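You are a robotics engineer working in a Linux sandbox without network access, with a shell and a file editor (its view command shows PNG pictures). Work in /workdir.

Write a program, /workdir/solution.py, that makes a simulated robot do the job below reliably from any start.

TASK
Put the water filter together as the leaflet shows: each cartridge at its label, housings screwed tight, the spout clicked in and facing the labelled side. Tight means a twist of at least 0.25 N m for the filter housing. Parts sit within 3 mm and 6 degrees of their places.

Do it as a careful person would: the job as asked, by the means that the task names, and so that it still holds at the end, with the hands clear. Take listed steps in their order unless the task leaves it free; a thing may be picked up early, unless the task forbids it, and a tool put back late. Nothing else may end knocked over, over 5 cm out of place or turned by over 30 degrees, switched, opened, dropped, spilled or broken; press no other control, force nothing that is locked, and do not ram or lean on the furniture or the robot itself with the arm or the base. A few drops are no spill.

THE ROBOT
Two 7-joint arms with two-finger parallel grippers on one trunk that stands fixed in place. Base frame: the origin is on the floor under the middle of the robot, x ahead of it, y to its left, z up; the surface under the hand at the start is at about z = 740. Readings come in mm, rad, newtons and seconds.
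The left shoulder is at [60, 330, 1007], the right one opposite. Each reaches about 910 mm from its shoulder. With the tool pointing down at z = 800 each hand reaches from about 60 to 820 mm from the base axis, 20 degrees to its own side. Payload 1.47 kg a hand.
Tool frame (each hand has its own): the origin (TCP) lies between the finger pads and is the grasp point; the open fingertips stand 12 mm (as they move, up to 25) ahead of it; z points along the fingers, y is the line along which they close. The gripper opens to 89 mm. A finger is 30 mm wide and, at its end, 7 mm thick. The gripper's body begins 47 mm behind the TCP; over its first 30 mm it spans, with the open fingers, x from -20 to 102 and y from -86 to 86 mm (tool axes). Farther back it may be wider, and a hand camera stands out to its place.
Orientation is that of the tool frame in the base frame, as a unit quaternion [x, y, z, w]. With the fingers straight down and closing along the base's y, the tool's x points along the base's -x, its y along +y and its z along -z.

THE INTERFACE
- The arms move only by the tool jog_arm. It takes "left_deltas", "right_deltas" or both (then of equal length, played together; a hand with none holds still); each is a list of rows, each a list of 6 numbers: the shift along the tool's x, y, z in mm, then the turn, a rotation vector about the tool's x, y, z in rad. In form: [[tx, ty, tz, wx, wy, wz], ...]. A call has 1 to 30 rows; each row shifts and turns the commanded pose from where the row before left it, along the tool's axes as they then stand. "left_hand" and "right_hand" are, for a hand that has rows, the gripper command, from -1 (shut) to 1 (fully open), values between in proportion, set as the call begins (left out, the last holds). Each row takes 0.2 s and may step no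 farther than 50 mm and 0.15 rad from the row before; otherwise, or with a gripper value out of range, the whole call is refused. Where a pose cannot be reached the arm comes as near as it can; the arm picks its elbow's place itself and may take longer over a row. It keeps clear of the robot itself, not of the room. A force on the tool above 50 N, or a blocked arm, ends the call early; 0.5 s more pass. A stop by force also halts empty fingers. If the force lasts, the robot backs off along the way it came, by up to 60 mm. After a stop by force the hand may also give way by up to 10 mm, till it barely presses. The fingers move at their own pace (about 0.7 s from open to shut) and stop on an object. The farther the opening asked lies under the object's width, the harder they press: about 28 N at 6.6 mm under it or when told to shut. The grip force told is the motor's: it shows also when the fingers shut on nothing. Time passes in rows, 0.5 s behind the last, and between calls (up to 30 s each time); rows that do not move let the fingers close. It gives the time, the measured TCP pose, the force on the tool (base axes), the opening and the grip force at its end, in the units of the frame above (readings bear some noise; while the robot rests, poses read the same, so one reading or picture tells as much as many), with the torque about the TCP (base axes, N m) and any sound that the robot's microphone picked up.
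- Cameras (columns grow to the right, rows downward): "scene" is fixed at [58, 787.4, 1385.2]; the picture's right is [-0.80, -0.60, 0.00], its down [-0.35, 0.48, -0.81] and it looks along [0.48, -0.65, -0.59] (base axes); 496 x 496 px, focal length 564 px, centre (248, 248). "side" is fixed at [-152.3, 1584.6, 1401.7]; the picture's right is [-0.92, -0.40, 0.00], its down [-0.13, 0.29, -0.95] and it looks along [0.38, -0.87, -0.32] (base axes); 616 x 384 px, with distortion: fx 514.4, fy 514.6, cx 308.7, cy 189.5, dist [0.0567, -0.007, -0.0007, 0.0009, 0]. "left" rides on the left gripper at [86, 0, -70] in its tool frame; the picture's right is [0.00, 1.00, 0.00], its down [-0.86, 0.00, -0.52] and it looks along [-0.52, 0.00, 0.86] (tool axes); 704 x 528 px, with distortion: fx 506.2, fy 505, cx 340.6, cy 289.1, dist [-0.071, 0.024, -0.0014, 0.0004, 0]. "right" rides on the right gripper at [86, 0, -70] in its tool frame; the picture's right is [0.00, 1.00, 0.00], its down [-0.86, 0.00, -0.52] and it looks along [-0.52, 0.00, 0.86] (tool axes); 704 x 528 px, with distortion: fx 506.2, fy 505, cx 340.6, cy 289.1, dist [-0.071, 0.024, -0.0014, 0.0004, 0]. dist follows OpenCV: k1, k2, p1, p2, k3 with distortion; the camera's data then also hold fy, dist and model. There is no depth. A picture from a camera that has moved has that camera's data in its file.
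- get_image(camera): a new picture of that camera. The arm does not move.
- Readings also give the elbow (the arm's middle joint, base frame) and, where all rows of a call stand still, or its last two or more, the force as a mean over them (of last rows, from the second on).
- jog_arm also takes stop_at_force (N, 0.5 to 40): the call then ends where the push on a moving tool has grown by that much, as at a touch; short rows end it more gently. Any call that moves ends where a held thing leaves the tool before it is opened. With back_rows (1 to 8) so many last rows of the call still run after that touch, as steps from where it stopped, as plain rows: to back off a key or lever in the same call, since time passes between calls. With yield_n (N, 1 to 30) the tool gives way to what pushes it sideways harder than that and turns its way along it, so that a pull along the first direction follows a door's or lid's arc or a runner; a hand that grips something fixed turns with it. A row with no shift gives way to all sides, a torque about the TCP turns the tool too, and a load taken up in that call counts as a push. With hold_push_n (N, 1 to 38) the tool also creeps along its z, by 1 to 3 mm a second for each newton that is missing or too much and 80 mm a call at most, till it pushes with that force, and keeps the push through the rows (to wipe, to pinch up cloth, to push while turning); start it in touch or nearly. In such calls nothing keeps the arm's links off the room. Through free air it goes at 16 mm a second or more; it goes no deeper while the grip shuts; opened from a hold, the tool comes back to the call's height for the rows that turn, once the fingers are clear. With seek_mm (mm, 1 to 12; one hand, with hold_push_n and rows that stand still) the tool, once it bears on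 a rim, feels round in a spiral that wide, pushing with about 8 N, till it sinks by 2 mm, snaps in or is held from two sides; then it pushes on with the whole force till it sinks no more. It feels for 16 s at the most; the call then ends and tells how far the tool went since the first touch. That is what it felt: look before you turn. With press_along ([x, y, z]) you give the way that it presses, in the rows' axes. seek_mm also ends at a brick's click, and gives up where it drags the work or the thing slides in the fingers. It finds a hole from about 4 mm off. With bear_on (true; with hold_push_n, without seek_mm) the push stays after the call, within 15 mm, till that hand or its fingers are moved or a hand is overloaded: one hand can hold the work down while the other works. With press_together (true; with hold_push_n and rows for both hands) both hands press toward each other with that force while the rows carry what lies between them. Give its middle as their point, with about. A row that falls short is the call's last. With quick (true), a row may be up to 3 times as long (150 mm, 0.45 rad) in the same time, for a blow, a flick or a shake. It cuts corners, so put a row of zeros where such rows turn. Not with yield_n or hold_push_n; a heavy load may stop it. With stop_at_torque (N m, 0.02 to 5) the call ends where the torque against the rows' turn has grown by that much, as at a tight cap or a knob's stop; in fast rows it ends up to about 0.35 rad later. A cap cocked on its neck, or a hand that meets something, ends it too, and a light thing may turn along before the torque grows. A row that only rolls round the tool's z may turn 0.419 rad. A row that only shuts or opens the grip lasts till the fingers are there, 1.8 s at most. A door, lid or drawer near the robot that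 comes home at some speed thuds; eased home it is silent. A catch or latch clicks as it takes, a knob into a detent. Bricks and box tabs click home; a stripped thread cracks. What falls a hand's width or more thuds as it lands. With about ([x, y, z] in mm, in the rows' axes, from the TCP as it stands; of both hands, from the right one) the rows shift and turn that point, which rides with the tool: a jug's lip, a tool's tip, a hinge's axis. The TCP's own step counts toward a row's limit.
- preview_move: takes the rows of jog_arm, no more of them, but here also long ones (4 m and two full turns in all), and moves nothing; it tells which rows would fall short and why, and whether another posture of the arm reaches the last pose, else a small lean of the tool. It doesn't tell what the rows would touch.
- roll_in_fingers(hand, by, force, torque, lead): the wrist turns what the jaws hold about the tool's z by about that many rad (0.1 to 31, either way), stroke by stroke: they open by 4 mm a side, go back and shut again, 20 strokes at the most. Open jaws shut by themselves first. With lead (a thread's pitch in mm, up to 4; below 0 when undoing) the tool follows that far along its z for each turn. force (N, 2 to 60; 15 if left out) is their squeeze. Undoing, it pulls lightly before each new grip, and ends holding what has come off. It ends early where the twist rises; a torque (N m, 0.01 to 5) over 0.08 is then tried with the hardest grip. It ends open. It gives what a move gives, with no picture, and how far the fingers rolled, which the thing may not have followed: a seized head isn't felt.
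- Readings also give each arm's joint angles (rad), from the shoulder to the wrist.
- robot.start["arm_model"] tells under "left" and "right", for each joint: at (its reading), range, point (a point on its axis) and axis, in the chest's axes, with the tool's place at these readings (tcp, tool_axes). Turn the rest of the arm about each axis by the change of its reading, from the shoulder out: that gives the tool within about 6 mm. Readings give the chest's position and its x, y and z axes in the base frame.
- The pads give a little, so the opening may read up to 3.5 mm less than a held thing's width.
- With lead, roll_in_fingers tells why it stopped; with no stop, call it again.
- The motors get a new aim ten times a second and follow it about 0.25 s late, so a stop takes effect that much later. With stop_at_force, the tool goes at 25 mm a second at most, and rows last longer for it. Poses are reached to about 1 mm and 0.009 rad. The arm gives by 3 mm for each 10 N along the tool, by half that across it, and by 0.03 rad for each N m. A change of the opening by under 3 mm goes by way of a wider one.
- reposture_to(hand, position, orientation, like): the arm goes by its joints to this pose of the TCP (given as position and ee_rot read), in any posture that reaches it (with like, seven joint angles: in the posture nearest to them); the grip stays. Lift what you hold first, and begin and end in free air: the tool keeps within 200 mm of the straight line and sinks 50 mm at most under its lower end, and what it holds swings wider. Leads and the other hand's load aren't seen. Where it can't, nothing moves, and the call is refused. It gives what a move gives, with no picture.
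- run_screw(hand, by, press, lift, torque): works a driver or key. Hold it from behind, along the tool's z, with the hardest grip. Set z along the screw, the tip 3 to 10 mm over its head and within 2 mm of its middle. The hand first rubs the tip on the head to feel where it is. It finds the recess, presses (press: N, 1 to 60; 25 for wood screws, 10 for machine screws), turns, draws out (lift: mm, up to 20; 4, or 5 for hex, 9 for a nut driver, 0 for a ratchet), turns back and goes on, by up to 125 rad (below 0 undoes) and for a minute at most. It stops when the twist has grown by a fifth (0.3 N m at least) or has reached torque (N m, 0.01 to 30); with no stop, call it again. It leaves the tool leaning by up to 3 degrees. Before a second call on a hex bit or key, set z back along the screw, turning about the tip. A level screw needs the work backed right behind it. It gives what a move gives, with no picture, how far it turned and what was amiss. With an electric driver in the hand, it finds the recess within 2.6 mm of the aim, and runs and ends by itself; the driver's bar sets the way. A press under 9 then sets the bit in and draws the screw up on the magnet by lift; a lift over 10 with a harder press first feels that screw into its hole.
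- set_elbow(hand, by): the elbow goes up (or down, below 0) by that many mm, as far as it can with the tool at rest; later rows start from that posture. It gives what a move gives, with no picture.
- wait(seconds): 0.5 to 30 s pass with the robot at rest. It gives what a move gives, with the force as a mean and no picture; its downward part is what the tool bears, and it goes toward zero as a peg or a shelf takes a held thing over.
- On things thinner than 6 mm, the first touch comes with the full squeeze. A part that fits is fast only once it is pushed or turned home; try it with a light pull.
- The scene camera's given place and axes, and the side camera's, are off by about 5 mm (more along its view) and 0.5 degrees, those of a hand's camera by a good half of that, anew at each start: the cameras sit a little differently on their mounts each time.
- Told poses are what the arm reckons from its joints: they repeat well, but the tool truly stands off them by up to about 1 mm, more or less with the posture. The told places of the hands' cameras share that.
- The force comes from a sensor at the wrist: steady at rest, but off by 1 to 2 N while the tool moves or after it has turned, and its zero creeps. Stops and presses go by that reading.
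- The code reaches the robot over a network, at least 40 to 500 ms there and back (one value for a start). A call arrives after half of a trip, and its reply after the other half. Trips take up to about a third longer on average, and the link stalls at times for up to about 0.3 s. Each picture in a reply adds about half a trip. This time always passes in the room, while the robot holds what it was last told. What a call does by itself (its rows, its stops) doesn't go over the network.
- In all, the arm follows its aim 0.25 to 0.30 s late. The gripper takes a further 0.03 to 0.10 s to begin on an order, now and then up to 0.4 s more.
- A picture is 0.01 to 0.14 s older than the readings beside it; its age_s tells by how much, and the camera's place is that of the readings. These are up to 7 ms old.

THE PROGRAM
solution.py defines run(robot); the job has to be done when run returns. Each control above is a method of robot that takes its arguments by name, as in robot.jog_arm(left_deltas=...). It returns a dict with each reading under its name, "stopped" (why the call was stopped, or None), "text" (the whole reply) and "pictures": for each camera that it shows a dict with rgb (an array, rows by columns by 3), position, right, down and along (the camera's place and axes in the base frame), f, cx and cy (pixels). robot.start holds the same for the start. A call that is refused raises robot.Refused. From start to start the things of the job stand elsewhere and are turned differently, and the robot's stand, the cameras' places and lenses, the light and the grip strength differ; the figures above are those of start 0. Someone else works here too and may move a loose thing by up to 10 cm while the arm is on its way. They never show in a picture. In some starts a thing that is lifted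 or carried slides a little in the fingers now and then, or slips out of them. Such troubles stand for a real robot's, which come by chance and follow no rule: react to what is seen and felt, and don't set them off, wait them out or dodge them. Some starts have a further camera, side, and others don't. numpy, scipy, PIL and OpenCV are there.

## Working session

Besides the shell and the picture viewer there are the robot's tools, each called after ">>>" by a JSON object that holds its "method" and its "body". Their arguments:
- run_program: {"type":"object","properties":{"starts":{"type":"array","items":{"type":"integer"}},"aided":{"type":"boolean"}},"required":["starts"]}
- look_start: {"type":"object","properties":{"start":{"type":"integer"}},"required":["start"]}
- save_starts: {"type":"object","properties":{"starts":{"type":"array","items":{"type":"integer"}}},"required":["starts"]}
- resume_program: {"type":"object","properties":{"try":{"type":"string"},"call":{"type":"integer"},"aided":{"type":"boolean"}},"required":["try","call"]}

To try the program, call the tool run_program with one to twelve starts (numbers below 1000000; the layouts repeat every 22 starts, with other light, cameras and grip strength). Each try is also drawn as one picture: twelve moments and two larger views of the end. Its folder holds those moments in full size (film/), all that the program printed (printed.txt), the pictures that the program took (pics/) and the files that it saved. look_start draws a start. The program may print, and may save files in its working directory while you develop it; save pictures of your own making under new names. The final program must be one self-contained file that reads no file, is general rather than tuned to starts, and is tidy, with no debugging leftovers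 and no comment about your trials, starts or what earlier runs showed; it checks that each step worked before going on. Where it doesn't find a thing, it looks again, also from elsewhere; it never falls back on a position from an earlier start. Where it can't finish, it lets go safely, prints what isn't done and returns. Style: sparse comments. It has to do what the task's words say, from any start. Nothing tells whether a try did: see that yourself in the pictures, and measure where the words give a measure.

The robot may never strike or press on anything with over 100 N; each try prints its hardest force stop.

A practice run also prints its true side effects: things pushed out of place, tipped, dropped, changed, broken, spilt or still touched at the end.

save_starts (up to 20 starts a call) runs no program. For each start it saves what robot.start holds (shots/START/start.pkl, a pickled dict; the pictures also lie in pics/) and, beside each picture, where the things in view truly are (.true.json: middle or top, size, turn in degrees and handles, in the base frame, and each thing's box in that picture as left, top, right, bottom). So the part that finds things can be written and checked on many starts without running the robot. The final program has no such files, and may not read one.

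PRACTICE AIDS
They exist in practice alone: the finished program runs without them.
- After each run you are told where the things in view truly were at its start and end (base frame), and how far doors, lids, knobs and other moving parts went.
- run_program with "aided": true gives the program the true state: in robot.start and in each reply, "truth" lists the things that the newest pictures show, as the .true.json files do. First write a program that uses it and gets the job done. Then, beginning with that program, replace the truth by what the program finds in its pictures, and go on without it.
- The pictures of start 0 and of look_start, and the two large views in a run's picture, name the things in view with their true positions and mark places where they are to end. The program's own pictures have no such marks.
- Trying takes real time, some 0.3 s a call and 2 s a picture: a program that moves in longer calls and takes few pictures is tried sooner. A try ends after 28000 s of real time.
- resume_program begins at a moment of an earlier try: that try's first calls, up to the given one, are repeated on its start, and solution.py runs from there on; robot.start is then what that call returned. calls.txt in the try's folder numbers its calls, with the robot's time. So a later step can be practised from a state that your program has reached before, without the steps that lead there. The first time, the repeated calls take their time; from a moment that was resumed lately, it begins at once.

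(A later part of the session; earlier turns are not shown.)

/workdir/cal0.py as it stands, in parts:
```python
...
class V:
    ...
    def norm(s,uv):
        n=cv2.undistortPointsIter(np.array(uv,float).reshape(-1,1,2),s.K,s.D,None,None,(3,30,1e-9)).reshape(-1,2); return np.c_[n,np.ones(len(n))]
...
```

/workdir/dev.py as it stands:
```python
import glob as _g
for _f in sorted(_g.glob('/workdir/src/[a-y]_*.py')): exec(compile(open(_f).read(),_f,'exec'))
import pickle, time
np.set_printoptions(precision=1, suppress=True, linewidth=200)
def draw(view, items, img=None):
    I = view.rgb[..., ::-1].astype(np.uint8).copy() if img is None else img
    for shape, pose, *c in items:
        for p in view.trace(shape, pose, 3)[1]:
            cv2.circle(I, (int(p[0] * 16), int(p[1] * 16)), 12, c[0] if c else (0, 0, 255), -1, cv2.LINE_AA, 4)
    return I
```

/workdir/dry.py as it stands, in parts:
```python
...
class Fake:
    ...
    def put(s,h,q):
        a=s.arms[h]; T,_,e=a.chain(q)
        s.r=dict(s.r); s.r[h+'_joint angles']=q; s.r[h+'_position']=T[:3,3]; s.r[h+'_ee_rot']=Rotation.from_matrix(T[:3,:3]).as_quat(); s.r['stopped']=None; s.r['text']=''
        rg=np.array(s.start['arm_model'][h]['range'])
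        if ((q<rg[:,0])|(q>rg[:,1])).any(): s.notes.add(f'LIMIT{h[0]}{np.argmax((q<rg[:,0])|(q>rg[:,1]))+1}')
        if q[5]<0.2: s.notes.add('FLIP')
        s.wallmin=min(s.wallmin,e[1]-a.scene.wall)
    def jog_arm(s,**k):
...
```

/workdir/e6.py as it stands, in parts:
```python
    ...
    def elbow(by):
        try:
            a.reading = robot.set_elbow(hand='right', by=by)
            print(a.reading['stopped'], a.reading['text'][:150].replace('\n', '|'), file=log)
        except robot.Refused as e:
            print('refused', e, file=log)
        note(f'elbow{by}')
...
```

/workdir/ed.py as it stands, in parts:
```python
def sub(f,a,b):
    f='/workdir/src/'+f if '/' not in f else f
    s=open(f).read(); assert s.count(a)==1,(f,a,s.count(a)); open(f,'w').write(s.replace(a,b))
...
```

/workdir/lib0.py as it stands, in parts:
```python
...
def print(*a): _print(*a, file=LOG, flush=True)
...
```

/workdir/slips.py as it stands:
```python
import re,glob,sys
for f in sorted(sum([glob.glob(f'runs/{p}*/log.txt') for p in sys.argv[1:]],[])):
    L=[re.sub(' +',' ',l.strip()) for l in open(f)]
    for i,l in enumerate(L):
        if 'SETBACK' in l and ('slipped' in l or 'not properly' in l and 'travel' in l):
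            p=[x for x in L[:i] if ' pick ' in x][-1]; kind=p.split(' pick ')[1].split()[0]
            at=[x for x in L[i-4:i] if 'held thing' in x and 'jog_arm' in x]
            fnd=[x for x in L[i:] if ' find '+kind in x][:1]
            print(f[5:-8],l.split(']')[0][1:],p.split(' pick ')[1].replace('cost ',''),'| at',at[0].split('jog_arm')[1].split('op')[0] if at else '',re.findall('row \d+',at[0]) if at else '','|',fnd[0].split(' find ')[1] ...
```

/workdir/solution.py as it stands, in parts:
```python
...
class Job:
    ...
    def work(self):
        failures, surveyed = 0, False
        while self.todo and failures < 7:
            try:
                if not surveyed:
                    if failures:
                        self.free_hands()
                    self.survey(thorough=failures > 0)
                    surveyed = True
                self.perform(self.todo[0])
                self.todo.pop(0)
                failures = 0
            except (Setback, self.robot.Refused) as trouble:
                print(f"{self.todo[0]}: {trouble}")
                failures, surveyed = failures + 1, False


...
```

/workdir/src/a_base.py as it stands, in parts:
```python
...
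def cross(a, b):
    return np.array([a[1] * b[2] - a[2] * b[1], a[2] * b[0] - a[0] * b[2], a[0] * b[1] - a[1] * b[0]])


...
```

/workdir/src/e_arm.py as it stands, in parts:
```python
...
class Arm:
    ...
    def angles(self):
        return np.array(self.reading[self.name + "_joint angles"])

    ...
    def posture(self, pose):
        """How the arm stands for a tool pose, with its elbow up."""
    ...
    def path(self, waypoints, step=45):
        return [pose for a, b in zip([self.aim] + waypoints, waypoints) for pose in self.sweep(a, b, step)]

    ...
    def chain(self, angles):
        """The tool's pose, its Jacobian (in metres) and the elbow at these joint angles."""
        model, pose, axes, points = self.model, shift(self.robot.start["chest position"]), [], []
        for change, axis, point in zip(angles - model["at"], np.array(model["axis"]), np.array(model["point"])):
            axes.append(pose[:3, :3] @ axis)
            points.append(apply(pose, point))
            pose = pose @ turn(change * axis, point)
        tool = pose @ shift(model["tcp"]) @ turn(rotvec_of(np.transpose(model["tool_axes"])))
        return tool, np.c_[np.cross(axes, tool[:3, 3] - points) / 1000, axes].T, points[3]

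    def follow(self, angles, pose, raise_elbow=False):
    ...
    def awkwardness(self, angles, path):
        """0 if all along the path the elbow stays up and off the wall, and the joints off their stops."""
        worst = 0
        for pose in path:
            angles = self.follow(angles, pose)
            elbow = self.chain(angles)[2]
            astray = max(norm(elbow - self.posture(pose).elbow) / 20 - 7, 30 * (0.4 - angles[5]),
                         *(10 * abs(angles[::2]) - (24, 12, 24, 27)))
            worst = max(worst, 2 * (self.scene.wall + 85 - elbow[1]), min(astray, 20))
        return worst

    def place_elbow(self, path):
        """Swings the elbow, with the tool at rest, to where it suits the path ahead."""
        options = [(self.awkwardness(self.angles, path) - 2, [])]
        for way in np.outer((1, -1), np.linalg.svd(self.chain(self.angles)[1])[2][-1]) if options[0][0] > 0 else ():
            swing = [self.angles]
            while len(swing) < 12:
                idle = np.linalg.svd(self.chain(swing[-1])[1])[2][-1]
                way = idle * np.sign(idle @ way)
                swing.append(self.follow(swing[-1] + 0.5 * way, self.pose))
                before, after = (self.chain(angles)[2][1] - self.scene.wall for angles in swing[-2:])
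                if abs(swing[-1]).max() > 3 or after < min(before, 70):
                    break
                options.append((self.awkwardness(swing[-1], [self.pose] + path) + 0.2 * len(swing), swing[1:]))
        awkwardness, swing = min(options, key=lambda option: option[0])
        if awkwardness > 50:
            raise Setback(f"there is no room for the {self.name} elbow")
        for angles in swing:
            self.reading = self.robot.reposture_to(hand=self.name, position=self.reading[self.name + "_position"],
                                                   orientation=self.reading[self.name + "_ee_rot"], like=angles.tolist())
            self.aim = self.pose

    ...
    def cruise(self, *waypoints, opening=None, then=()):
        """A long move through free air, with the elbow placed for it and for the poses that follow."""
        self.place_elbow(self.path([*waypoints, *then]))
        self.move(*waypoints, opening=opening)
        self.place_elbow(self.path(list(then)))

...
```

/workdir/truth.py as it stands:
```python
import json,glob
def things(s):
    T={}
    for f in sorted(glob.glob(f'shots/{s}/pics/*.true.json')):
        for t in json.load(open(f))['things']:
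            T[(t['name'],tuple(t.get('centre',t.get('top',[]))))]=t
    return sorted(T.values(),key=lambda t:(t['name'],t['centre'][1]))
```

```bash
cd /workdir && cat ed.py && cp -r src tmp/src_1445 && cat > tmp/a.py <<'E'
from ed import *
sub('e_arm','''        """The tool's pose, its Jacobian (in metres) and the elbow at these joint angles."""''','''        """The tool's pose, its Jacobian (in metres), and the elbow with the corners of its two links."""''')
sub('e_arm','''        return tool, np.c_[np.cross(axes, tool[:3, 3] - points) / 1000, axes].T, points[3]
''','''        corners = [points[i] + axes[i] * ((points[3] - points[i]) @ axes[i]) for i in (3, 2, 4)]
        return tool, np.c_[np.cross(axes, tool[:3, 3] - points) / 1000, axes].T, np.array(corners)
''')
sub('e_arm','''norm(elbow - self.posture(pose).elbow)''','''norm(elbow[0] - self.posture(pose).elbow)''')
sub('e_arm','''2 * (self.scene.wall + 85 - elbow[1])''','''2 * (self.scene.wall + 85 - elbow[:, 1].min())''')
sub('e_arm','''self.chain(angles)[2][1] - self.scene.wall for''','''self.chain(angles)[2][:, 1].min() - self.scene.wall for''')
sub('e_arm','''        self.place_elbow(self.path(list(then)))''','''        self.place_elbow(self.path([self.aim, *then]))''')
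E
./py tmp/a.py; sed -i 's/s.wallmin=min(s.wallmin,e\[1\]-a.scene.wall)/s.wallmin=min(s.wallmin,e[:,1].min()-a.scene.wall)/' dry.py; (./py dry.py 3 0 > tmp/o1.txt 2>&1 &) ; ./py dry.py 21 20; sleep 5; cat tmp/o1.txt
```

```text
def sub(f,a,b):
    f='/workdir/src/'+f if '/' not in f else f
    s=open(f).read(); assert s.count(a)==1,(f,a,s.count(a)); open(f,'w').write(s.replace(a,b))
def cut(f,start,end,new):
    f='/workdir/src/'+f if '/' not in f else f
    s=open(f).read(); assert s.count(start)==1,(f,start,s.count(start)); i=s.index(start); j=s.index(end,i+1) if end else len(s); open(f,'w').write(s[:i]+new+s[j:])
Traceback (most recent call last):
  File "/workdir/dry.py", line 71, in <module>
    [a.unwind() for a in job.arms]; job.look_around(VIEWPOINTS[0])
     ~~~~~~~~^^
  File "/workdir/src/e_arm.py", line 271, in unwind
    self.jog([[0, 0, 0, 0, 0, self.side * excess / 6]] * 6)
    ~~~~~~~~^^^^^^^^^^^^^^^^^^^^^^^^^^^^^^^^^^^^^^^^^^^^^^^
  File "/workdir/src/e_arm.py", line 217, in jog
    self.reading = self.robot.jog_arm(**{self.name + "_deltas": batch}, **options)
                   ~~~~~~~~~~~~~~~~~~^^^^^^^^^^^^^^^^^^^^^^^^^^^^^^^^^^^^^^^^^^^^^
  File "/workdir/dry.py", line 34, in jog_arm
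    g=g@shift(row[:3])@turn(row[3:]); q=a.follow(a.follow(q,g),g); s.put(h,q); s.t+=0.2
                                                                   ~~~~~^^^^^
  File "/workdir/dry.py", line 29, in put
    s.wallmin=min(s.wallmin,e[:,1].min()-a.scene.wall)
                            ~^^^^^
IndexError: too many indices for array: array is 1-dimensional, but 2 were indexedTraceback (most recent call last):
  File "/workdir/tmp/a.py", line 2, in <module>
    sub('e_arm','''        """The tool's pose, its Jacobian (in metres) and the elbow at these joint angles."""''','''        """The tool's pose, its Jacobian (in metres), and the elbow with the corners of its two links."""''')
    ~~~^^^^^^^^^^^^^^^^^^^^^^^^^^^^^^^^^^^^^^^^^^^^^^^^^^^^^^^^^^^^^^^^^^^^^^^^^^^^^^^^^^^^^^^^^^^^^^^^^^^^^^^^^^^^^^^^^^^^^^^^^^^^^^^^^^^^^^^^^^^^^^^^^^^^^^^^^^^^^^^^^^^^^^^^^^^^^^^^^^^^^^^^^^^^^^^^^^^^^^^^^^^^^^^^^^^^^^^^^^^^
  File "/workdir/ed.py", line 3, in sub
    s=open(f).read(); assert s.count(a)==1,(f,a,s.count(a)); open(f,'w').write(s.replace(a,b))
      ~~~~^^^
FileNotFoundError: [Errno 2] No such file or directory: '/workdir/src/e_arm'
Traceback (most recent call last):
  File "/workdir/dry.py", line 71, in <module>
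    [a.unwind() for a in job.arms]; job.look_around(VIEWPOINTS[0])
     ~~~~~~~~^^
  File "/workdir/src/e_arm.py", line 268, in unwind
    self.place_elbow([self.pose])
    ~~~~~~~~~~~~~~~~^^^^^^^^^^^^^
  File "/workdir/src/e_arm.py", line 207, in place_elbow
    self.reading = self.robot.reposture_to(hand=self.name, position=self.reading[self.name + "_position"],
                   ~~~~~~~~~~~~~~~~~~~~~~~^^^^^^^^^^^^^^^^^^^^^^^^^^^^^^^^^^^^^^^^^^^^^^^^^^^^^^^^^^^^^^^^
  File "/workdir/dry.py", line 39, in reposture_to
    def reposture_to(s,hand,like,**k): s.put(hand,np.array(like)); s.rep+=1; return s.r
                                       ~~~~~^^^^^^^^^^^^^^^^^^^^^
  File "/workdir/dry.py", line 29, in put
    s.wallmin=min(s.wallmin,e[:,1].min()-a.scene.wall)
                            ~^^^^^
IndexError: too many indices for array: array is 1-dimensional, but 2 were indexed
```

```bash
cd /workdir && sed -i "s/'e_arm'/'e_arm.py'/" tmp/a.py && ./py tmp/a.py; (./py dry.py 3 0 > tmp/o1.txt 2>&1 &) ; ./py dry.py 21 20; sleep 15; cat tmp/o1.txt
```

```text
21 165.0 13 sea:l2 sea:l2 sea:l2 sed:l0 car:l0 min~:l3(178/32>150/-58) min:l1 bun:l1 bun:l1 bun:l2 hou:l3 hou:l6(135/-16>240/-16) hou:r3 spo:r4 | wall 63 rep 14 cpu 70
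20 115.0 13 sea:l2 sea:l2 sea:l3 sed:l1 car:l0 min:l1 bun:l1 bun:l1 bun:l1 hou:l5(285/16>210/16) hou:r3 hou:l1 hou:r2 spo:r2 | wall 84 rep 10 cpu 94
3 165.0 13 sea:l2 sea:l2 sea:l8(210/-8>75/-8) sed:l1 car:l0 min:l0 bun:l1 bun:l1 bun:l2 hou:l2 hou:r1 hou:l1 hou:r3 spo:r4 | wall 60 rep 14 cpu 90
```

```bash
cd /workdir && cat tmp/o1.txt; grep -h "^t .* wall" runs/02[0-9]*/printed.txt | awk '{print $NF}' | sort -n | uniq -c | head -12; cat > tmp/a.py <<'E'
import sys,re
src=open('dry.py').read().replace("s.wallmin=min(s.wallmin,e[:,1].min()-a.scene.wall)","s.wallmin=min(s.wallmin,e[:,1].min()-a.scene.wall)\n        if e[:,1].min()-a.scene.wall<72: print((e[:,1]-a.scene.wall).round(),T[:3,3].round(),s.rep)")
sys.argv=['x','21']
exec(compile(src,'dry.py','exec'))
E
./py tmp/a.py | awk 'NR%2==0' | head -50
```

```text
3 165.0 13 sea:l2 sea:l2 sea:l8(210/-8>75/-8) sed:l1 car:l0 min:l0 bun:l1 bun:l1 bun:l2 hou:l2 hou:r1 hou:l1 hou:r3 spo:r4 | wall 60 rep 14 cpu 90
      1 70
      1 73
      1 80
      2 83
      1 84
      1 85
      1 86
      2 87
      2 88
      1 91
      1 95
      1 97
21 165.0 13 sea:l2 sea:l2 sea:l2 sed:l0 car:l0 min~:l3(178/32>150/-58) min:l1 bun:l1 bun:l1 bun:l2 hou:l3 hou:l6(135/-16>240/-16) hou:r3 spo:r4 | wall 63 rep 14 cpu 60
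```

```bash
cd /workdir && cat tmp/o1.txt; sed -i 's/<72/<80/' tmp/a.py; ./py tmp/a.py | head -50
```

```text
3 165.0 13 sea:l2 sea:l2 sea:l8(210/-8>75/-8) sed:l1 car:l0 min:l0 bun:l1 bun:l1 bun:l2 hou:l2 hou:r1 hou:l1 hou:r3 spo:r4 | wall 60 rep 14 cpu 90
0 115.0 13 sea:l2 sea:l2 sea:l3 sed:l0 car~:l4(179/32>255/-58) car:l1 min:l0 bun:l1 bun:l1 bun:l2 hou:l2 hou~:r6(0/38>180/-52) hou:l1 !FLIP hou:r2 spo:r2 | wall 69 rep 28 cpu 122
[85. 63. 93.] [ 438. -151. 1031.] 2
21 165.0 13 sea:l2 sea:l2 sea:l2 sed:l0 car:l0 min~:l3(178/32>150/-58) min:l1 bun:l1 bun:l1 bun:l2 hou:l3 hou:l6(135/-16>240/-16) hou:r3 spo:r4 | wall 63 rep 14 cpu 61
```

```bash
cd /workdir && ./mk && sed -i 's/failures < 7/failures < 4/' solution.py && grep -c "" solution.py
```

```text
2044
```

>>> {"method": "run_program", "body": {"starts": [80,83,85,86,41,64,88,91], "aided": true}}

```text
start 80: the program ran to its end; ended at 1457 s after 527 calls; force stops 0; side effects: none; picture: runs/031_start80/film.png
truly, at the start (base frame, mm): housing seal middle [718.0, 165.0, 758.0], turned -90.0 degrees; sediment cartridge middle [536.0, 337.0, 800.0], turned -38.0 degrees; cartridge bung middle [475.0, 541.0, 755.0], turned 66.0 degrees; housing seal middle [718.0, 65.0, 758.0], turned -90.0 degrees; carbon cartridge middle [682.0, 363.0, 800.0], turned 144.0 degrees; cartridge bung middle [696.0, 233.0, 763.0], turned 102.0 degrees; housing seal middle [718.0, -35.0, 758.0], turned -90.0 degrees; mineral cartridge middle [399.0, 334.0, 792.0], turned -136.0 degrees; cartridge bung middle [410.0, 413.0, 754.0], turned -168.0 degrees; filter housing middle [372.0, -215.0, 769.0], turned 89.0 degrees; filter housing middle [514.0, -323.0, 820.0], turned -10.0 degrees; filter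 housing middle [668.0, -145.0, 820.0], turned -178.0 degrees; filter spout middle [710.0, -248.0, 852.0], turned -160.0 degrees; filter base middle [593.0, 65.0, 783.0], turned -90.0 degrees
truly, at the end (base frame, mm): housing seal middle [593.0, 90.0, 783.0], turned -137.0 degrees; sediment cartridge middle [593.0, 175.0, 851.0], turned -23.0 degrees; cartridge bung middle [594.0, 89.0, 907.0], turned 6.0 degrees; housing seal middle [593.0, 175.0, 783.0], turned -14.0 degrees; carbon cartridge middle [593.0, 90.0, 851.0], turned 68.0 degrees; cartridge bung middle [593.0, 175.0, 907.0], turned 103.0 degrees; housing seal middle [593.0, 5.0, 783.0], turned -95.0 degrees; mineral cartridge middle [593.0, 5.0, 851.0], turned 119.0 degrees; cartridge bung middle [593.0, 5.0, 907.0], turned 67.0 degrees; filter housing middle [593.0, 175.0, 857.0], turned 118.0 degrees; filter housing middle [593.0, 90.0, 857.0], turned -49.0 degrees; filter housing middle [593.0, 5.0, 857.0], turned -126.0 degrees; filter spout middle [557.0, -60.0, 883.0], turned -90.0 degrees; filter base middle [593.0, 65.0, 783.0], turned -90.0 degrees; prep board middle [613.0, 65.0, 757.0], turned -90.0 degrees; leaflet middle [883.0, 65.0, 873.0], turned -90.0 degrees
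housing at place 1: the housing has slipped out of the fingers
The filter is assembled.
t 1457 cpu 363 calls 527 wall 110

start 83: the program ran to its end; ended at 1314 s after 505 calls; force stops 0; side effects: none; picture: runs/031_start83/film.png
truly, at the start (base frame, mm): housing seal middle [718.0, 165.0, 758.0], turned -90.0 degrees; sediment cartridge middle [524.0, 402.0, 800.0], turned 54.0 degrees; cartridge bung middle [708.0, 251.0, 763.0], turned 22.0 degrees; housing seal middle [718.0, 65.0, 758.0], turned -90.0 degrees; carbon cartridge middle [385.0, 529.0, 760.0], turned 63.0 degrees; cartridge bung middle [389.0, 263.0, 755.0], turned -145.0 degrees; housing seal middle [718.0, -35.0, 758.0], turned -90.0 degrees; mineral cartridge middle [391.0, 349.0, 792.0], turned -180.0 degrees; cartridge bung middle [620.0, 369.0, 763.0], turned -144.0 degrees; filter housing middle [480.0, -112.0, 820.0], turned 136.0 degrees; filter housing middle [505.0, -250.0, 820.0], turned -117.0 degrees; filter housing middle [633.0, -156.0, 820.0], turned -95.0 degrees; filter spout middle [710.0, -248.0, 852.0], turned -160.0 degrees; filter base middle [593.0, 65.0, 783.0], turned -90.0 degrees
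truly, at the end (base frame, mm): housing seal middle [593.0, 175.0, 783.0], turned -84.0 degrees; sediment cartridge middle [593.0, 175.0, 851.0], turned 24.0 degrees; cartridge bung middle [593.0, 90.0, 907.0], turned 6.0 degrees; housing seal middle [593.0, 91.0, 783.0], turned 172.0 degrees; carbon cartridge middle [593.0, 90.0, 851.0], turned 76.0 degrees; cartridge bung middle [593.0, 5.0, 907.0], turned -175.0 degrees; housing seal middle [594.0, 5.0, 783.0], turned -129.0 degrees; mineral cartridge middle [593.0, 5.0, 851.0], turned 106.0 degrees; cartridge bung middle [593.0, 175.0, 907.0], turned -159.0 degrees; filter housing middle [593.0, 175.0, 857.0], turned -111.0 degrees; filter housing middle [593.0, 90.0, 857.0], turned -154.0 degrees; filter housing middle [594.0, 5.0, 857.0], turned -73.0 degrees; filter spout middle [558.0, -60.0, 883.0], turned -89.0 degrees; filter base middle [594.0, 65.0, 783.0], turned -90.0 degrees; prep board middle [613.0, 65.0, 757.0], turned -90.0 degrees; leaflet middle [883.0, 65.0, 873.0], turned -90.0 degrees
spout: the right arm did not get where it was sent (stopped in row 12 (right hand): the held thing left the tool; the commanded pose is now the measured one)
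The filter is assembled.
t 1314 cpu 503 calls 505 wall 111

start 85: the program ran to its end; ended at 1729 s after 636 calls; force stops 0; side effects: none; picture: runs/031_start85/film.png
truly, at the start (base frame, mm): housing seal middle [718.0, 165.0, 758.0], turned -90.0 degrees; sediment cartridge middle [366.0, 325.0, 760.0], turned -99.0 degrees; cartridge bung middle [463.0, 380.0, 763.0], turned 98.0 degrees; housing seal middle [718.0, 65.0, 758.0], turned -90.0 degrees; carbon cartridge middle [465.0, 464.0, 800.0], turned -30.0 degrees; cartridge bung middle [576.0, 470.0, 763.0], turned 119.0 degrees; housing seal middle [718.0, -35.0, 758.0], turned -90.0 degrees; mineral cartridge middle [495.0, 178.0, 800.0], turned 30.0 degrees; cartridge bung middle [697.0, 440.0, 763.0], turned -34.0 degrees; filter housing middle [527.0, -198.0, 820.0], turned 56.0 degrees; filter housing middle [613.0, -294.0, 820.0], turned 104.0 degrees; filter housing middle [643.0, -165.0, 820.0], turned -90.0 degrees; filter spout middle [710.0, -248.0, 852.0], turned -160.0 degrees; filter base middle [593.0, 65.0, 783.0], turned -90.0 degrees; prep board middle [613.0, 65.0, 757.0], turned -90.0 degrees
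truly, at the end (base frame, mm): housing seal middle [593.0, 175.0, 783.0], turned -122.0 degrees; sediment cartridge middle [593.0, 175.0, 851.0], turned -90.0 degrees; cartridge bung middle [593.0, 90.0, 907.0], turned 68.0 degrees; housing seal middle [593.0, 90.0, 783.0], turned -180.0 degrees; carbon cartridge middle [593.0, 90.0, 851.0], turned -120.0 degrees; cartridge bung middle [593.0, 175.0, 907.0], turned 86.0 degrees; housing seal middle [593.0, 5.0, 783.0], turned -102.0 degrees; mineral cartridge middle [593.0, 5.0, 851.0], turned 179.0 degrees; cartridge bung middle [593.0, 5.0, 907.0], turned 0.0 degrees; filter housing middle [593.0, 175.0, 857.0], turned -13.0 degrees; filter housing middle [593.0, 90.0, 857.0], turned 64.0 degrees; filter housing middle [593.0, 5.0, 857.0], turned 35.0 degrees; filter spout middle [557.0, -60.0, 883.0], turned -90.0 degrees; filter base middle [593.0, 65.0, 783.0], turned -90.0 degrees; prep board middle [613.0, 65.0, 757.0], turned -90.0 degrees; leaflet middle [883.0, 65.0, 873.0], turned -90.0 degrees
sediment cartridge at place 1: the left arm did not get where it was sent (stopped in row 1 (left hand): the held thing left the tool; the commanded pose is now the measured one)
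sediment cartridge at place 1: the left arm did not get where it was sent (stopped in row 16 (left hand): the held thing left the tool; the commanded pose is now the measured one)
bung at place 1: a bung is no longer where it was seen
bung at place 1: the bung has slipped out of the fingers
bung at place 3: the left arm did not get where it was sent (stopped in row 23 (left hand): the held thing left the tool; the commanded pose is now the measured one)
The filter is assembled.
t 1729 cpu 600 calls 636 wall 101

start 86: the program ran to its end; ended at 764 s after 304 calls; force stops 0; side effects: wf carbon on the floor; picture: runs/031_start86/film.png
truly, at the start (base frame, mm): housing seal middle [718.0, 215.0, 758.0], turned -90.0 degrees; sediment cartridge middle [364.0, 414.0, 792.0], turned -129.0 degrees; cartridge bung middle [553.0, 527.0, 763.0], turned 155.0 degrees; housing seal middle [718.0, 115.0, 758.0], turned -90.0 degrees; carbon cartridge middle [443.0, 604.0, 792.0], turned 87.0 degrees; cartridge bung middle [571.0, 439.0, 763.0], turned -18.0 degrees; housing seal middle [718.0, 15.0, 758.0], turned -90.0 degrees; mineral cartridge middle [397.0, 322.0, 792.0], turned -73.0 degrees; cartridge bung middle [627.0, 649.0, 755.0], turned 13.0 degrees; filter housing middle [463.0, -82.0, 820.0], turned 156.0 degrees; filter housing middle [621.0, -213.0, 820.0], turned 38.0 degrees; filter housing middle [643.0, -115.0, 820.0], turned -90.0 degrees; filter spout middle [710.0, -198.0, 852.0], turned -160.0 degrees; filter base middle [593.0, 115.0, 783.0], turned -90.0 degrees; prep board middle [613.0, 115.0, 757.0], turned -90.0 degrees
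truly, at the end (base frame, mm): housing seal middle [593.0, 225.0, 783.0], turned -129.0 degrees; sediment cartridge middle [593.0, 225.0, 851.0], turned 142.0 degrees; cartridge bung middle [553.0, 527.0, 763.0], turned 155.0 degrees; housing seal middle [593.0, 140.0, 783.0], turned -84.0 degrees; carbon cartridge middle [158.0, 772.0, 21.0], turned -148.0 degrees; cartridge bung middle [571.0, 439.0, 763.0], turned -18.0 degrees; housing seal middle [593.0, 55.0, 783.0], turned -25.0 degrees; mineral cartridge middle [397.0, 322.0, 792.0], turned -73.0 degrees; cartridge bung middle [627.0, 649.0, 755.0], turned 13.0 degrees; filter housing middle [463.0, -82.0, 820.0], turned 156.0 degrees; filter housing middle [621.0, -213.0, 820.0], turned 38.0 degrees; filter housing middle [643.0, -115.0, 820.0], turned -90.0 degrees; filter spout middle [709.0, -198.0, 852.0], turned -160.0 degrees; filter base middle [593.0, 115.0, 783.0], turned -90.0 degrees; prep board middle [613.0, 115.0, 757.0], turned -90.0 degrees; leaflet middle [883.0, 115.0, 873.0], turned -90.0 degrees
carbon cartridge at place 2: the left arm did not get where it was sent (stopped in row 8 (left hand): the held thing left the tool; the commanded pose is now the measured one)
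carbon cartridge at place 2: no carbon cartridge is in sight
carbon cartridge at place 2: no carbon cartridge is in sight
carbon cartridge at place 2: no carbon cartridge is in sight
Not done: carbon cartridge at place 2, mineral cartridge at place 3, bung at place 1, bung at place 2, bung at place 3, housing at place 1, housing at place 2, housing at place 3, spout
t 764 cpu 416 calls 304 wall 86

start 41: the program ran to its end; ended at 1492 s after 505 calls; force stops 0; side effects: none; picture: runs/031_start41/film.png
truly, at the start (base frame, mm): housing seal middle [718.0, 165.0, 758.0], turned -90.0 degrees; sediment cartridge middle [366.0, 326.0, 760.0], turned -99.0 degrees; cartridge bung middle [463.0, 380.0, 763.0], turned 98.0 degrees; housing seal middle [718.0, 65.0, 758.0], turned -90.0 degrees; carbon cartridge middle [465.0, 464.0, 800.0], turned -30.0 degrees; cartridge bung middle [576.0, 470.0, 763.0], turned 119.0 degrees; housing seal middle [718.0, -35.0, 758.0], turned -90.0 degrees; mineral cartridge middle [495.0, 178.0, 800.0], turned 30.0 degrees; cartridge bung middle [697.0, 440.0, 763.0], turned -34.0 degrees; filter housing middle [527.0, -198.0, 820.0], turned 56.0 degrees; filter housing middle [613.0, -294.0, 820.0], turned 104.0 degrees; filter housing middle [643.0, -165.0, 820.0], turned -90.0 degrees; filter spout middle [710.0, -248.0, 852.0], turned -160.0 degrees; filter base middle [593.0, 65.0, 783.0], turned -90.0 degrees; prep board middle [613.0, 65.0, 757.0], turned -90.0 degrees
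truly, at the end (base frame, mm): housing seal middle [593.0, 175.0, 783.0], turned -130.0 degrees; sediment cartridge middle [594.0, 175.0, 851.0], turned -135.0 degrees; cartridge bung middle [593.0, 90.0, 907.0], turned 52.0 degrees; housing seal middle [593.0, 90.0, 783.0], turned 176.0 degrees; carbon cartridge middle [593.0, 90.0, 851.0], turned -120.0 degrees; cartridge bung middle [594.0, 5.0, 907.0], turned 94.0 degrees; housing seal middle [593.0, 6.0, 783.0], turned -95.0 degrees; mineral cartridge middle [594.0, 5.0, 851.0], turned 180.0 degrees; cartridge bung middle [593.0, 174.0, 907.0], turned -63.0 degrees; filter housing middle [593.0, 175.0, 857.0], turned -11.0 degrees; filter housing middle [593.0, 90.0, 857.0], turned 65.0 degrees; filter housing middle [593.0, 5.0, 857.0], turned 36.0 degrees; filter spout middle [557.0, -60.0, 883.0], turned -90.0 degrees; filter base middle [593.0, 65.0, 783.0], turned -90.0 degrees; prep board middle [613.0, 65.0, 757.0], turned -90.0 degrees; leaflet middle [883.0, 65.0, 873.0], turned -90.0 degrees
bung at place 2: a bung is no longer where it was seen
housing at place 1: the right arm did not get where it was sent (stopped in row 13 (right hand): the arm was blocked (forearm on something outside); the commanded pose is now the measured one)
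The filter is assembled.
t 1492 cpu 398 calls 505 wall 71

start 64: the program ran to its end; ended at 867 s after 323 calls; force stops 0; side effects: wf carbon is still touched; picture: runs/031_start64/film.png
truly, at the start (base frame, mm): housing seal middle [718.0, 215.0, 758.0], turned -90.0 degrees; sediment cartridge middle [364.0, 414.0, 792.0], turned -129.0 degrees; cartridge bung middle [553.0, 527.0, 763.0], turned 155.0 degrees; housing seal middle [718.0, 115.0, 758.0], turned -90.0 degrees; carbon cartridge middle [443.0, 604.0, 792.0], turned 87.0 degrees; cartridge bung middle [571.0, 439.0, 763.0], turned -18.0 degrees; housing seal middle [718.0, 15.0, 758.0], turned -90.0 degrees; mineral cartridge middle [397.0, 322.0, 792.0], turned -73.0 degrees; cartridge bung middle [627.0, 649.0, 755.0], turned 13.0 degrees; filter housing middle [463.0, -82.0, 820.0], turned 156.0 degrees; filter housing middle [621.0, -213.0, 820.0], turned 37.0 degrees; filter housing middle [643.0, -115.0, 820.0], turned -90.0 degrees; filter spout middle [710.0, -198.0, 852.0], turned -160.0 degrees; filter base middle [593.0, 115.0, 783.0], turned -90.0 degrees
truly, at the end (base frame, mm): housing seal middle [593.0, 225.0, 783.0], turned -24.0 degrees; sediment cartridge middle [593.0, 225.0, 851.0], turned 146.0 degrees; cartridge bung middle [553.0, 527.0, 763.0], turned 155.0 degrees; housing seal middle [593.0, 140.0, 783.0], turned -144.0 degrees; carbon cartridge middle [177.0, 136.0, 750.0], turned 0.0 degrees; cartridge bung middle [571.0, 439.0, 763.0], turned -18.0 degrees; housing seal middle [593.0, 56.0, 783.0], turned -39.0 degrees; mineral cartridge middle [397.0, 322.0, 792.0], turned -73.0 degrees; cartridge bung middle [627.0, 649.0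, 755.0], turned 13.0 degrees; filter housing middle [463.0, -82.0, 820.0], turned 156.0 degrees; filter housing middle [621.0, -213.0, 820.0], turned 37.0 degrees; filter housing middle [643.0, -115.0, 820.0], turned -90.0 degrees; filter spout middle [709.0, -199.0, 852.0], turned -160.0 degrees; filter base middle [593.0, 115.0, 783.0], turned -90.0 degrees; prep board middle [613.0, 115.0, 757.0], turned -90.0 degrees; leaflet middle [883.0, 115.0, 873.0], turned -90.0 degrees
carbon cartridge at place 2: the carbon cartridge at place 2 is not seen in place
carbon cartridge at place 2: no carbon cartridge is in sight
carbon cartridge at place 2: no carbon cartridge is in sight
carbon cartridge at place 2: no carbon cartridge is in sight
Not done: carbon cartridge at place 2, mineral cartridge at place 3, bung at place 1, bung at place 2, bung at place 3, housing at place 1, housing at place 2, housing at place 3, spout
t 867 cpu 439 calls 323 wall 90

start 88: the program ran to its end; ended at 1139 s after 436 calls; force stops 0; side effects: none; picture: runs/031_start88/film.png
truly, at the start (base frame, mm): housing seal middle [718.0, 215.0, 758.0], turned -90.0 degrees; sediment cartridge middle [581.0, 413.0, 800.0], turned -54.0 degrees; cartridge bung middle [735.0, 326.0, 763.0], turned 127.0 degrees; housing seal middle [718.0, 115.0, 758.0], turned -90.0 degrees; carbon cartridge middle [378.0, 422.0, 760.0], turned 89.0 degrees; cartridge bung middle [440.0, 507.0, 755.0], turned -57.0 degrees; housing seal middle [718.0, 15.0, 758.0], turned -90.0 degrees; mineral cartridge middle [538.0, 333.0, 800.0], turned -113.0 degrees; cartridge bung middle [672.0, 412.0, 763.0], turned -19.0 degrees; filter housing middle [380.0, -70.0, 770.0], turned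 90.0 degrees; filter housing middle [557.0, -215.0, 820.0], turned -130.0 degrees; filter housing middle [616.0, -103.0, 820.0], turned 83.0 degrees; filter spout middle [710.0, -198.0, 852.0], turned -160.0 degrees; filter base middle [593.0, 115.0, 783.0], turned -90.0 degrees; prep board middle [613.0, 115.0, 757.0], turned -90.0 degrees
truly, at the end (base frame, mm): housing seal middle [593.0, 225.0, 783.0], turned -139.0 degrees; sediment cartridge middle [593.0, 225.0, 851.0], turned -114.0 degrees; cartridge bung middle [593.0, 140.0, 907.0], turned 82.0 degrees; housing seal middle [593.0, 141.0, 783.0], turned -140.0 degrees; carbon cartridge middle [593.0, 140.0, 851.0], turned 60.0 degrees; cartridge bung middle [593.0, 54.0, 907.0], turned -118.0 degrees; housing seal middle [592.0, 55.0, 783.0], turned -7.0 degrees; mineral cartridge middle [593.0, 55.0, 851.0], turned -174.0 degrees; cartridge bung middle [593.0, 225.0, 907.0], turned -48.0 degrees; filter housing middle [593.0, 55.0, 857.0], turned 144.0 degrees; filter housing middle [593.0, 140.0, 857.0], turned -172.0 degrees; filter housing middle [593.0, 225.0, 857.0], turned 103.0 degrees; filter spout middle [556.0, -10.0, 883.0], turned -90.0 degrees; filter base middle [593.0, 115.0, 783.0], turned -90.0 degrees; prep board middle [613.0, 115.0, 757.0], turned -90.0 degrees; leaflet middle [883.0, 115.0, 873.0], turned -90.0 degrees
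The filter is assembled.
t 1139 cpu 270 calls 436 wall 112

start 91: the program ran to its end; ended at 1275 s after 421 calls; force stops 0; side effects: none; picture: runs/031_start91/film.png
truly, at the start (base frame, mm): housing seal middle [718.0, 265.0, 758.0], turned -90.0 degrees; sediment cartridge middle [352.0, 450.0, 792.0], turned -124.0 degrees; cartridge bung middle [528.0, 488.0, 763.0], turned -64.0 degrees; housing seal middle [718.0, 165.0, 758.0], turned -90.0 degrees; carbon cartridge middle [508.0, 592.0, 800.0], turned -74.0 degrees; cartridge bung middle [488.0, 255.0, 763.0], turned -35.0 degrees; housing seal middle [718.0, 65.0, 758.0], turned -90.0 degrees; mineral cartridge middle [539.0, 399.0, 800.0], turned -70.0 degrees; cartridge bung middle [709.0, 435.0, 763.0], turned 91.0 degrees; filter housing middle [499.0, -92.0, 820.0], turned 169.0 degrees; filter housing middle [611.0, -217.0, 820.0], turned 105.0 degrees; filter housing middle [690.0, -31.0, 820.0], turned 167.0 degrees; filter spout middle [710.0, -148.0, 852.0], turned -160.0 degrees; filter base middle [593.0, 165.0, 783.0], turned -90.0 degrees; prep board middle [613.0, 165.0, 757.0], turned -90.0 degrees
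truly, at the end (base frame, mm): housing seal middle [593.0, 275.0, 783.0], turned -141.0 degrees; sediment cartridge middle [593.0, 275.0, 851.0], turned -153.0 degrees; cartridge bung middle [593.0, 190.0, 907.0], turned -94.0 degrees; housing seal middle [593.0, 190.0, 783.0], turned -156.0 degrees; carbon cartridge middle [593.0, 190.0, 851.0], turned -179.0 degrees; cartridge bung middle [593.0, 105.0, 907.0], turned -125.0 degrees; housing seal middle [593.0, 106.0, 783.0], turned 114.0 degrees; mineral cartridge middle [593.0, 105.0, 851.0], turned -145.0 degrees; cartridge bung middle [593.0, 275.0, 907.0], turned 77.0 degrees; filter housing middle [593.0, 190.0, 857.0], turned 156.0 degrees; filter housing middle [593.0, 105.0, 857.0], turned 66.0 degrees; filter housing middle [593.0, 275.0, 857.0], turned 141.0 degrees; filter spout middle [556.0, 40.0, 883.0], turned -90.0 degrees; filter base middle [593.0, 165.0, 783.0], turned -90.0 degrees; prep board middle [613.0, 165.0, 757.0], turned -90.0 degrees; leaflet middle [883.0, 165.0, 873.0], turned -90.0 degrees
spout: the right arm did not get where it was sent (stopped in row 25 (right hand): the arm was blocked (forearm on something outside); the commanded pose is now the measured one)
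The filter is assembled.
t 1275 cpu 325 calls 421 wall 61
```

```bash
cd /workdir; python3 slips.py 031; for r in 86 64; do echo == $r; n=$(grep -n "SETBACK" runs/031_start$r/log.txt | head -1 | sed -E 's/^[0-9]+:\[([0-9]+).*/\1/'); ./lg 031_start$r $((n-32)) $((n+1)) 200; done
```

```text
031_start80 314 683s housing right 3.3 take [ 343.4 -214.2 774.6] 179/10 give [397.2 -87.9 773.6] 300/9 | at   | housing 1/1 13s [ 375.3 -212.1 770.4]~89 err [-1.7 -0.1 0.4] tilt 90 yaw 89.0;
031_start83 362 1008s spout right 0.6 take [ 703.8 -236.7 933.9] 112/-4 give [547.1 -59.8 965.2] 180/-2 | at  r [562.3, -165.7, 976.6]  ['row 12'] | spout 1/1 187s [ 617.9 -124.3 785.4]~70 err [ 0.1 -1. 0.1] tilt 71 yaw -123.0;
031_start85 105 243s sediment cartridge left 5.6 take [396.3 320.7 770.3] 171/32 give [341.4 197.9 823. ] 90/-59 | at  l [395.8, 320.7, 815.6]  ['row 1'] | sediment cartridge 1/1 55s [381.1 319.9 759.4]~89 err [ 0.1 -0.1 -1.6] tilt 90 yaw -99.0;
031_start85 145 348s sediment cartridge left 4.6 take [410.3 315.3 771.5] 171/26 give [378.3 278.1 821.9] 105/-65 | at  l [385.2, 281.1, 860.0]  ['row 16'] | sediment cartridge 1/1 55s [391.1 248.6 759.6]~90 err [ 0.1 0.6 -1.4] tilt 90 yaw -169.0;
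031_start85 299 700s bung left 0.6 take [576.6 470.2 791. ] 195/0 give [592.3 175.4 934.4] 165/0 | at   | bung 1/1 3s [577.7 470.7 761.9] err [ 0.7 -0.3 -0.1] tilt 0;
031_start85 417 945s bung left 0.6 take [622.5 386.1 790.6] 180/0 give [593. 6.3 934.5] 150/0 | at  l [493.7, 72.4, 910.7]  ['row 23'] | bung 1/1 2s [491.2 149.7 761.9] err [-1.8 0.7 -0.1] tilt 0;
031_start86 125 254s carbon cartridge left 0.3 take [443.4 602.5 818. ] 210/0 give [594.4 140.2 877.3] 105/0 | at   | carbon cartridge 0/1 10s
== 86
93 reposture_to l [591.9,52.8,871.2] op 72.2 F [-0.6,-0.2,0.0] M [3 -10 -2.] 
94 reposture_to l [591.6,52.8,871.2] op 72.2 F [-0.4,0.5,-0.5] M [-6 -7 -2.] 
96 fit#26 part sedi ok 69/68 mv [0.6 0 0.2] err [0.4 -0.7 -0.6] 
99 fit#27 part sedi ok 65/66 mv [-0.1 0.5 0.1] err [0.4 -0.2 -0.5] 
102 l [365.4,414.0,818.4] op 41.4 F [0.0,0.6,0.0] M [-8 -1 1.] 
102 insert sediment cartridge at place 1
105 fit#28 load sedi 93/94 mv [0.2 -0.3 -0.3] tilt 0.4 err [0.1 0.3 -1.2] 
105 fit#29 base base ok 77/77 mv [0.6 -0.1 0.2] yaw -90.0 err [1.1 -0 0.4] yaw -90.0
108 fit#30 load sedi 95/95 mv [-0 -0.1 -0.2] tilt 0.1 err [0.2 0.3 -1.1] 
108 fit#31 base base ok 78/78 mv [-0.3 -0 -0.] yaw -90.0 err [0.8 -0.1 0.4] yaw -90.0
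110 l [594.8,224.8,877.8] op 41.4 F [-0.5,0.2,0.2] M [5 -4 0.] STOP16 
110 release 
111 l [594.9,224.8,877.8] op 55.5 F [-0.5,0.1,0.2] M [-1 -8 0.] 
112 in_place sediment cartridge at place 1
113 fit#32 base base ok 76/76 mv [0.5 0.3 0.2] yaw -90.0 err [1.4 0.2 0.6] yaw -90.0
113 fit#33 in_place sedi ok 83 mv [-0.6 -0 0.6] err [0.7 0.2 0.7] 
113 perform carbon cartridge at place 2
113 pick carbon cartridge left cost 0.3 take [443.4 602.5 818.] 210/0 give [594.4 140.2 877.3] 105/0
116 fit#34 part carb ok 89/89 mv [0.1 2.5 0.1] err [0.5 1 -0.1] 
116 fit#35 near bung ok 86/87 mv [0.8 1.1 -0.1] err [0.4 1.1 -0.7] 
119 fit#36 part carb ok 90/90 mv [0.1 0 0.1] err [0.6 1 -0.] 
122 l [444.2,605.5,819.6] op 42.2 F [0.0,0.0,0.3] M [1 1 0.] 
122 insert carbon cartridge at place 2
124 l [418.7,504.3,864.1] op 0.0 F [0.1,-1.0,0.2] M [13 1 1.] stopped in row 8 (left hand): the held thing left the tool; 
124 SETBACK the left arm did not get where it was sent (stopped in row 8 (left hand): the held thing left the tool; the commanded pose is now the measured one) ['insert:1734','travel:1479','cruise:916
124 free_hands 
124 set_down 
125 l [418.3,506.3,908.9] op 0.0 F [-0.1,0.0,0.1] M [0 -1 0.] heard: thud 
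125 SETBACK the carbon cartridge has slipped out of the fingers ['set_down:1688','travel:1478','check_grip:1638']
== 64
110 l [594.5,224.0,877.6] op 41.5 F [-0.4,0.0,0.4] M [3 2 0.] STOP15 
110 release 
111 l [594.5,224.0,877.5] op 55.8 F [0.0,-0.1,0.1] M [2 1 0.] 
112 in_place sediment cartridge at place 1
113 fit#32 base base ok 76/75 mv [0.1 -0.2 -0.4] yaw -89.9 err [0.6 -0.8 -1.] yaw -90.0
113 fit#33 in_place sedi ok 85 mv [-0.4 0.2 0.6] err [0 -0.6 -0.9] 
113 perform carbon cartridge at place 2
113 pick carbon cartridge left cost 0.3 take [442.5 602.5 818.2] 210/0 give [593.5 139.2 875.8] 105/0
116 fit#34 part carb ok 86/85 mv [1.1 1.5 -0.4] err [0.6 0 -0.4] 
116 fit#35 near bung ok 87/87 mv [0.8 1.8 -0.1] err [0.5 0.3 -0.8] 
119 fit#36 part carb ok 87/87 mv [-0.1 0.4 -0.4] err [0.5 0.4 -0.8] 
119 fit#37 near bung ok 91/91 mv [-0.2 0.4 -0.] err [0.3 0.7 -0.8] 
122 l [443.5,605.0,819.8] op 42.2 F [-0.1,0.0,0.0] M [1 -2 1.] 
122 insert carbon cartridge at place 2
126 fit#38 load carb 21/43 mv [3.5 -16.4 -34.1] tilt 9.6 err [3.1 -28.1 1.2] tilt 34 yaw -25.0
126 fit#39 base base ok 83/83 mv [-0.5 0.5 0.] yaw -89.9 err [0 -0.3 -0.9] yaw -90.0
129 fit#40 load carb 21/42 mv [0 0 0.] tilt 0.2 err [2.2 -21.5 1.4] tilt 35 yaw -24.0
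129 fit#41 base base ok 67/66 mv [0.1 -0.5 0.1] yaw -90.0 err [0.1 -0.8 -0.8] yaw -90.0
131 l [594.7,136.4,907.8] op 40.8 F [0.1,-1.4,-0.6] M [-13 0 0.] STOP17 
132 fit#42 load carb 22/39 mv [0 0 0.] tilt 0.3 err [2.7 -20.9 1.7] tilt 34 yaw -24.0
132 fit#43 base base ok 69/72 mv [-0.2 0.1 0.2] yaw -90.0 err [-0.1 -0.7 -0.5] yaw -90.0
132 release 
133 l [594.6,138.1,907.9] op 55.1 F [-0.3,-0.3,-0.2] M [3 -5 -1.] 
134 in_place carbon cartridge at place 2
135 fit#44 base base ok 69/71 mv [0.4 -0.2 0.1] yaw -89.9 err [0.3 -0.9 -0.5] yaw -90.0
135 fit#45 in_place carb NO 12 mv [0.1 -0.2 -0.6] err [416.3 1.9 98.5] tilt 90 yaw 0.0
138 fit#46 base base ok 72/72 mv [-1 0.6 0.] yaw -89.9 err [-0.7 -0.3 -0.4] yaw -90.0
138 fit#47 in_place carb NO 6 mv [0.2 0.1 0.8] err [415.4 2.8 100.9] tilt 90 yaw 0.0
141 fit#48 base base ok 76/76 mv [1.3 -0.3 -0.3] yaw -89.9 err [0.6 -0.6 -0.7] yaw -90.0
141 fit#49 in_place carb NO 1 mv [0 0 -0.] err [416.6 2.4 99.8] tilt 90 yaw 0.0
141 SETBACK the carbon cartridge at place 2 is not seen in place ['perform:1821']
141 free_hands 
142 l [647.3,140.0,970.3] op 88.7 F [-1.2,-0.7,-0.4] M [10 -17 0.] /workdir/slips.py:9: SyntaxWarning: invalid escape sequence '\d'
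  print(f[5:-8],l.split(']')[0][1:],p.split(' pick ')[1].replace('cost ',''),'| at',at[0].split('jog_arm')[1].split('op')[0] if at else '',re.findall('row \d+',at[0]) if at else '','|',fnd[0].split(' find ')[1][:90] if fnd else '')
```

```bash
cd /workdir && for r in 41 91; do echo == $r; n=$(grep -n "SETBACK.*blocked" runs/031_start$r/log.txt | head -1 | sed -E 's/^[0-9]+:\[([0-9]+).*/\1/'); ./lg 031_start$r $((n-10)) $((n+3)) 260; done
```

```text
== 41
316 fit#103 load hous 63/71 mv [0.4 0.9 2.8] tilt 0.4 err [0.4 -0.4 3.1] 
319 fit#104 load hous 70/70 mv [-0.1 0 0.2] tilt 0.1 err [0.3 0 3.6] 
321 r [384.5,-16.0,861.3] op 57.2 F [0.3,0.1,-0.1] M [0 2 0.] stopped in row 14 (right hand): the force on the tool change 
321 release 
322 r [384.5,-15.9,861.3] op 71.6 F [0.1,0.2,0.0] M [-3 1 0.] 
324 fit#105 relocate hous ok 67/67 mv [0.6 -0.7 -0.] err [-0.7 -0.5 -0.] 
324 pick housing left cost 0.5 take [386.3 -15.5 861.1] 135/0 give [591.4 175.1 913.9] 165/0
325 reposture_to r [384.4,-16.2,926.6] op 71.6 F [0.2,0.0,-0.3] M [0 2 0.] 
326 r [340.4,-318.6,1078.5] op 71.6 F [0.1,-1.0,0.2] M [13 0 -1.] stopped in row 13 (right hand): the arm was blocked (forearm room 71 
326 SETBACK the right arm did not get where it was sent (stopped in row 13 (right hand): the arm was blocked (forearm on something outside); the commanded pose is now the measured one) ['pick:1644','travel:1474','make_way:1240','cruise:916','move:911']
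326 cpu perform 41
326 free_hands 
327 l [338.3,449.0,1092.5] op 39.6 F [0.5,0.1,-0.3] M [-4 8 -3.] room 71 
329 r [340.3,-318.6,1078.7] op 83.5 F [-0.2,-0.4,0.3] M [5 -3 -1.] room 71 
== 91
337 roll_in_fingers l [592.6,105.2,929.0] op 73.7 F [-0.5,-0.2,-0.5] M [2 -9 1.] the twist at the wrist rose to the torque asked for ['fingers rolled: 0.017']
338 l [592.6,105.2,929.0] op 73.7 F [-0.7,0.0,-0.7] M [0 -11 0.] 
339 in_place housing at place 3
340 fit#120 base base ok 79/79 mv [-0.2 0.1 -0.1] yaw -89.8 err [0.4 -0.1 -1.] yaw -90.0
340 fit#121 in_place hous ok 59 mv [0.3 -0.2 1.1] err [1 -0.3 4.] 
343 fit#122 base base ok 65/66 mv [-1.2 0.9 -0.6] yaw -89.9 err [-0.7 0.8 -1.7] yaw -90.0
343 fit#123 in_place hous ok 63 mv [-0.5 0.1 -1.6] err [-1.1 0.9 0.8] 
343 cpu perform 23
343 perform spout
343 examine spout
346 reposture_to r [339.4,-238.7,1088.7] op 72.0 F [-0.2,0.7,0.2] M [-11 -6 1.] 
347 r [578.2,-227.9,1013.3] op 88.8 F [0.1,0.1,0.4] M [-1 2 0.] stopped in row 25 (right hand): the arm was blocked (forearm room 61 
347 SETBACK the right arm did not get where it was sent (stopped in row 25 (right hand): the arm was blocked (forearm on something outside); the commanded pose is now the measured one) ['examine:1622','view_of:1558','travel:1479','cruise:916','move:911']
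347 free_hands 
348 l [339.7,451.1,1091.6] op 88.8 F [-0.4,0.1,-1.3] M [-5 -6 0.] room 62 
349 l [339.7,451.1,1091.6] op 88.8 F [-0.5,0.0,-1.1] M [-4 -7 0.] room 61 
350 r [578.1,-227.6,1013.4] op 88.8 F [0.1,0.1,0.1] M [-2 2 1.] room 61 
```

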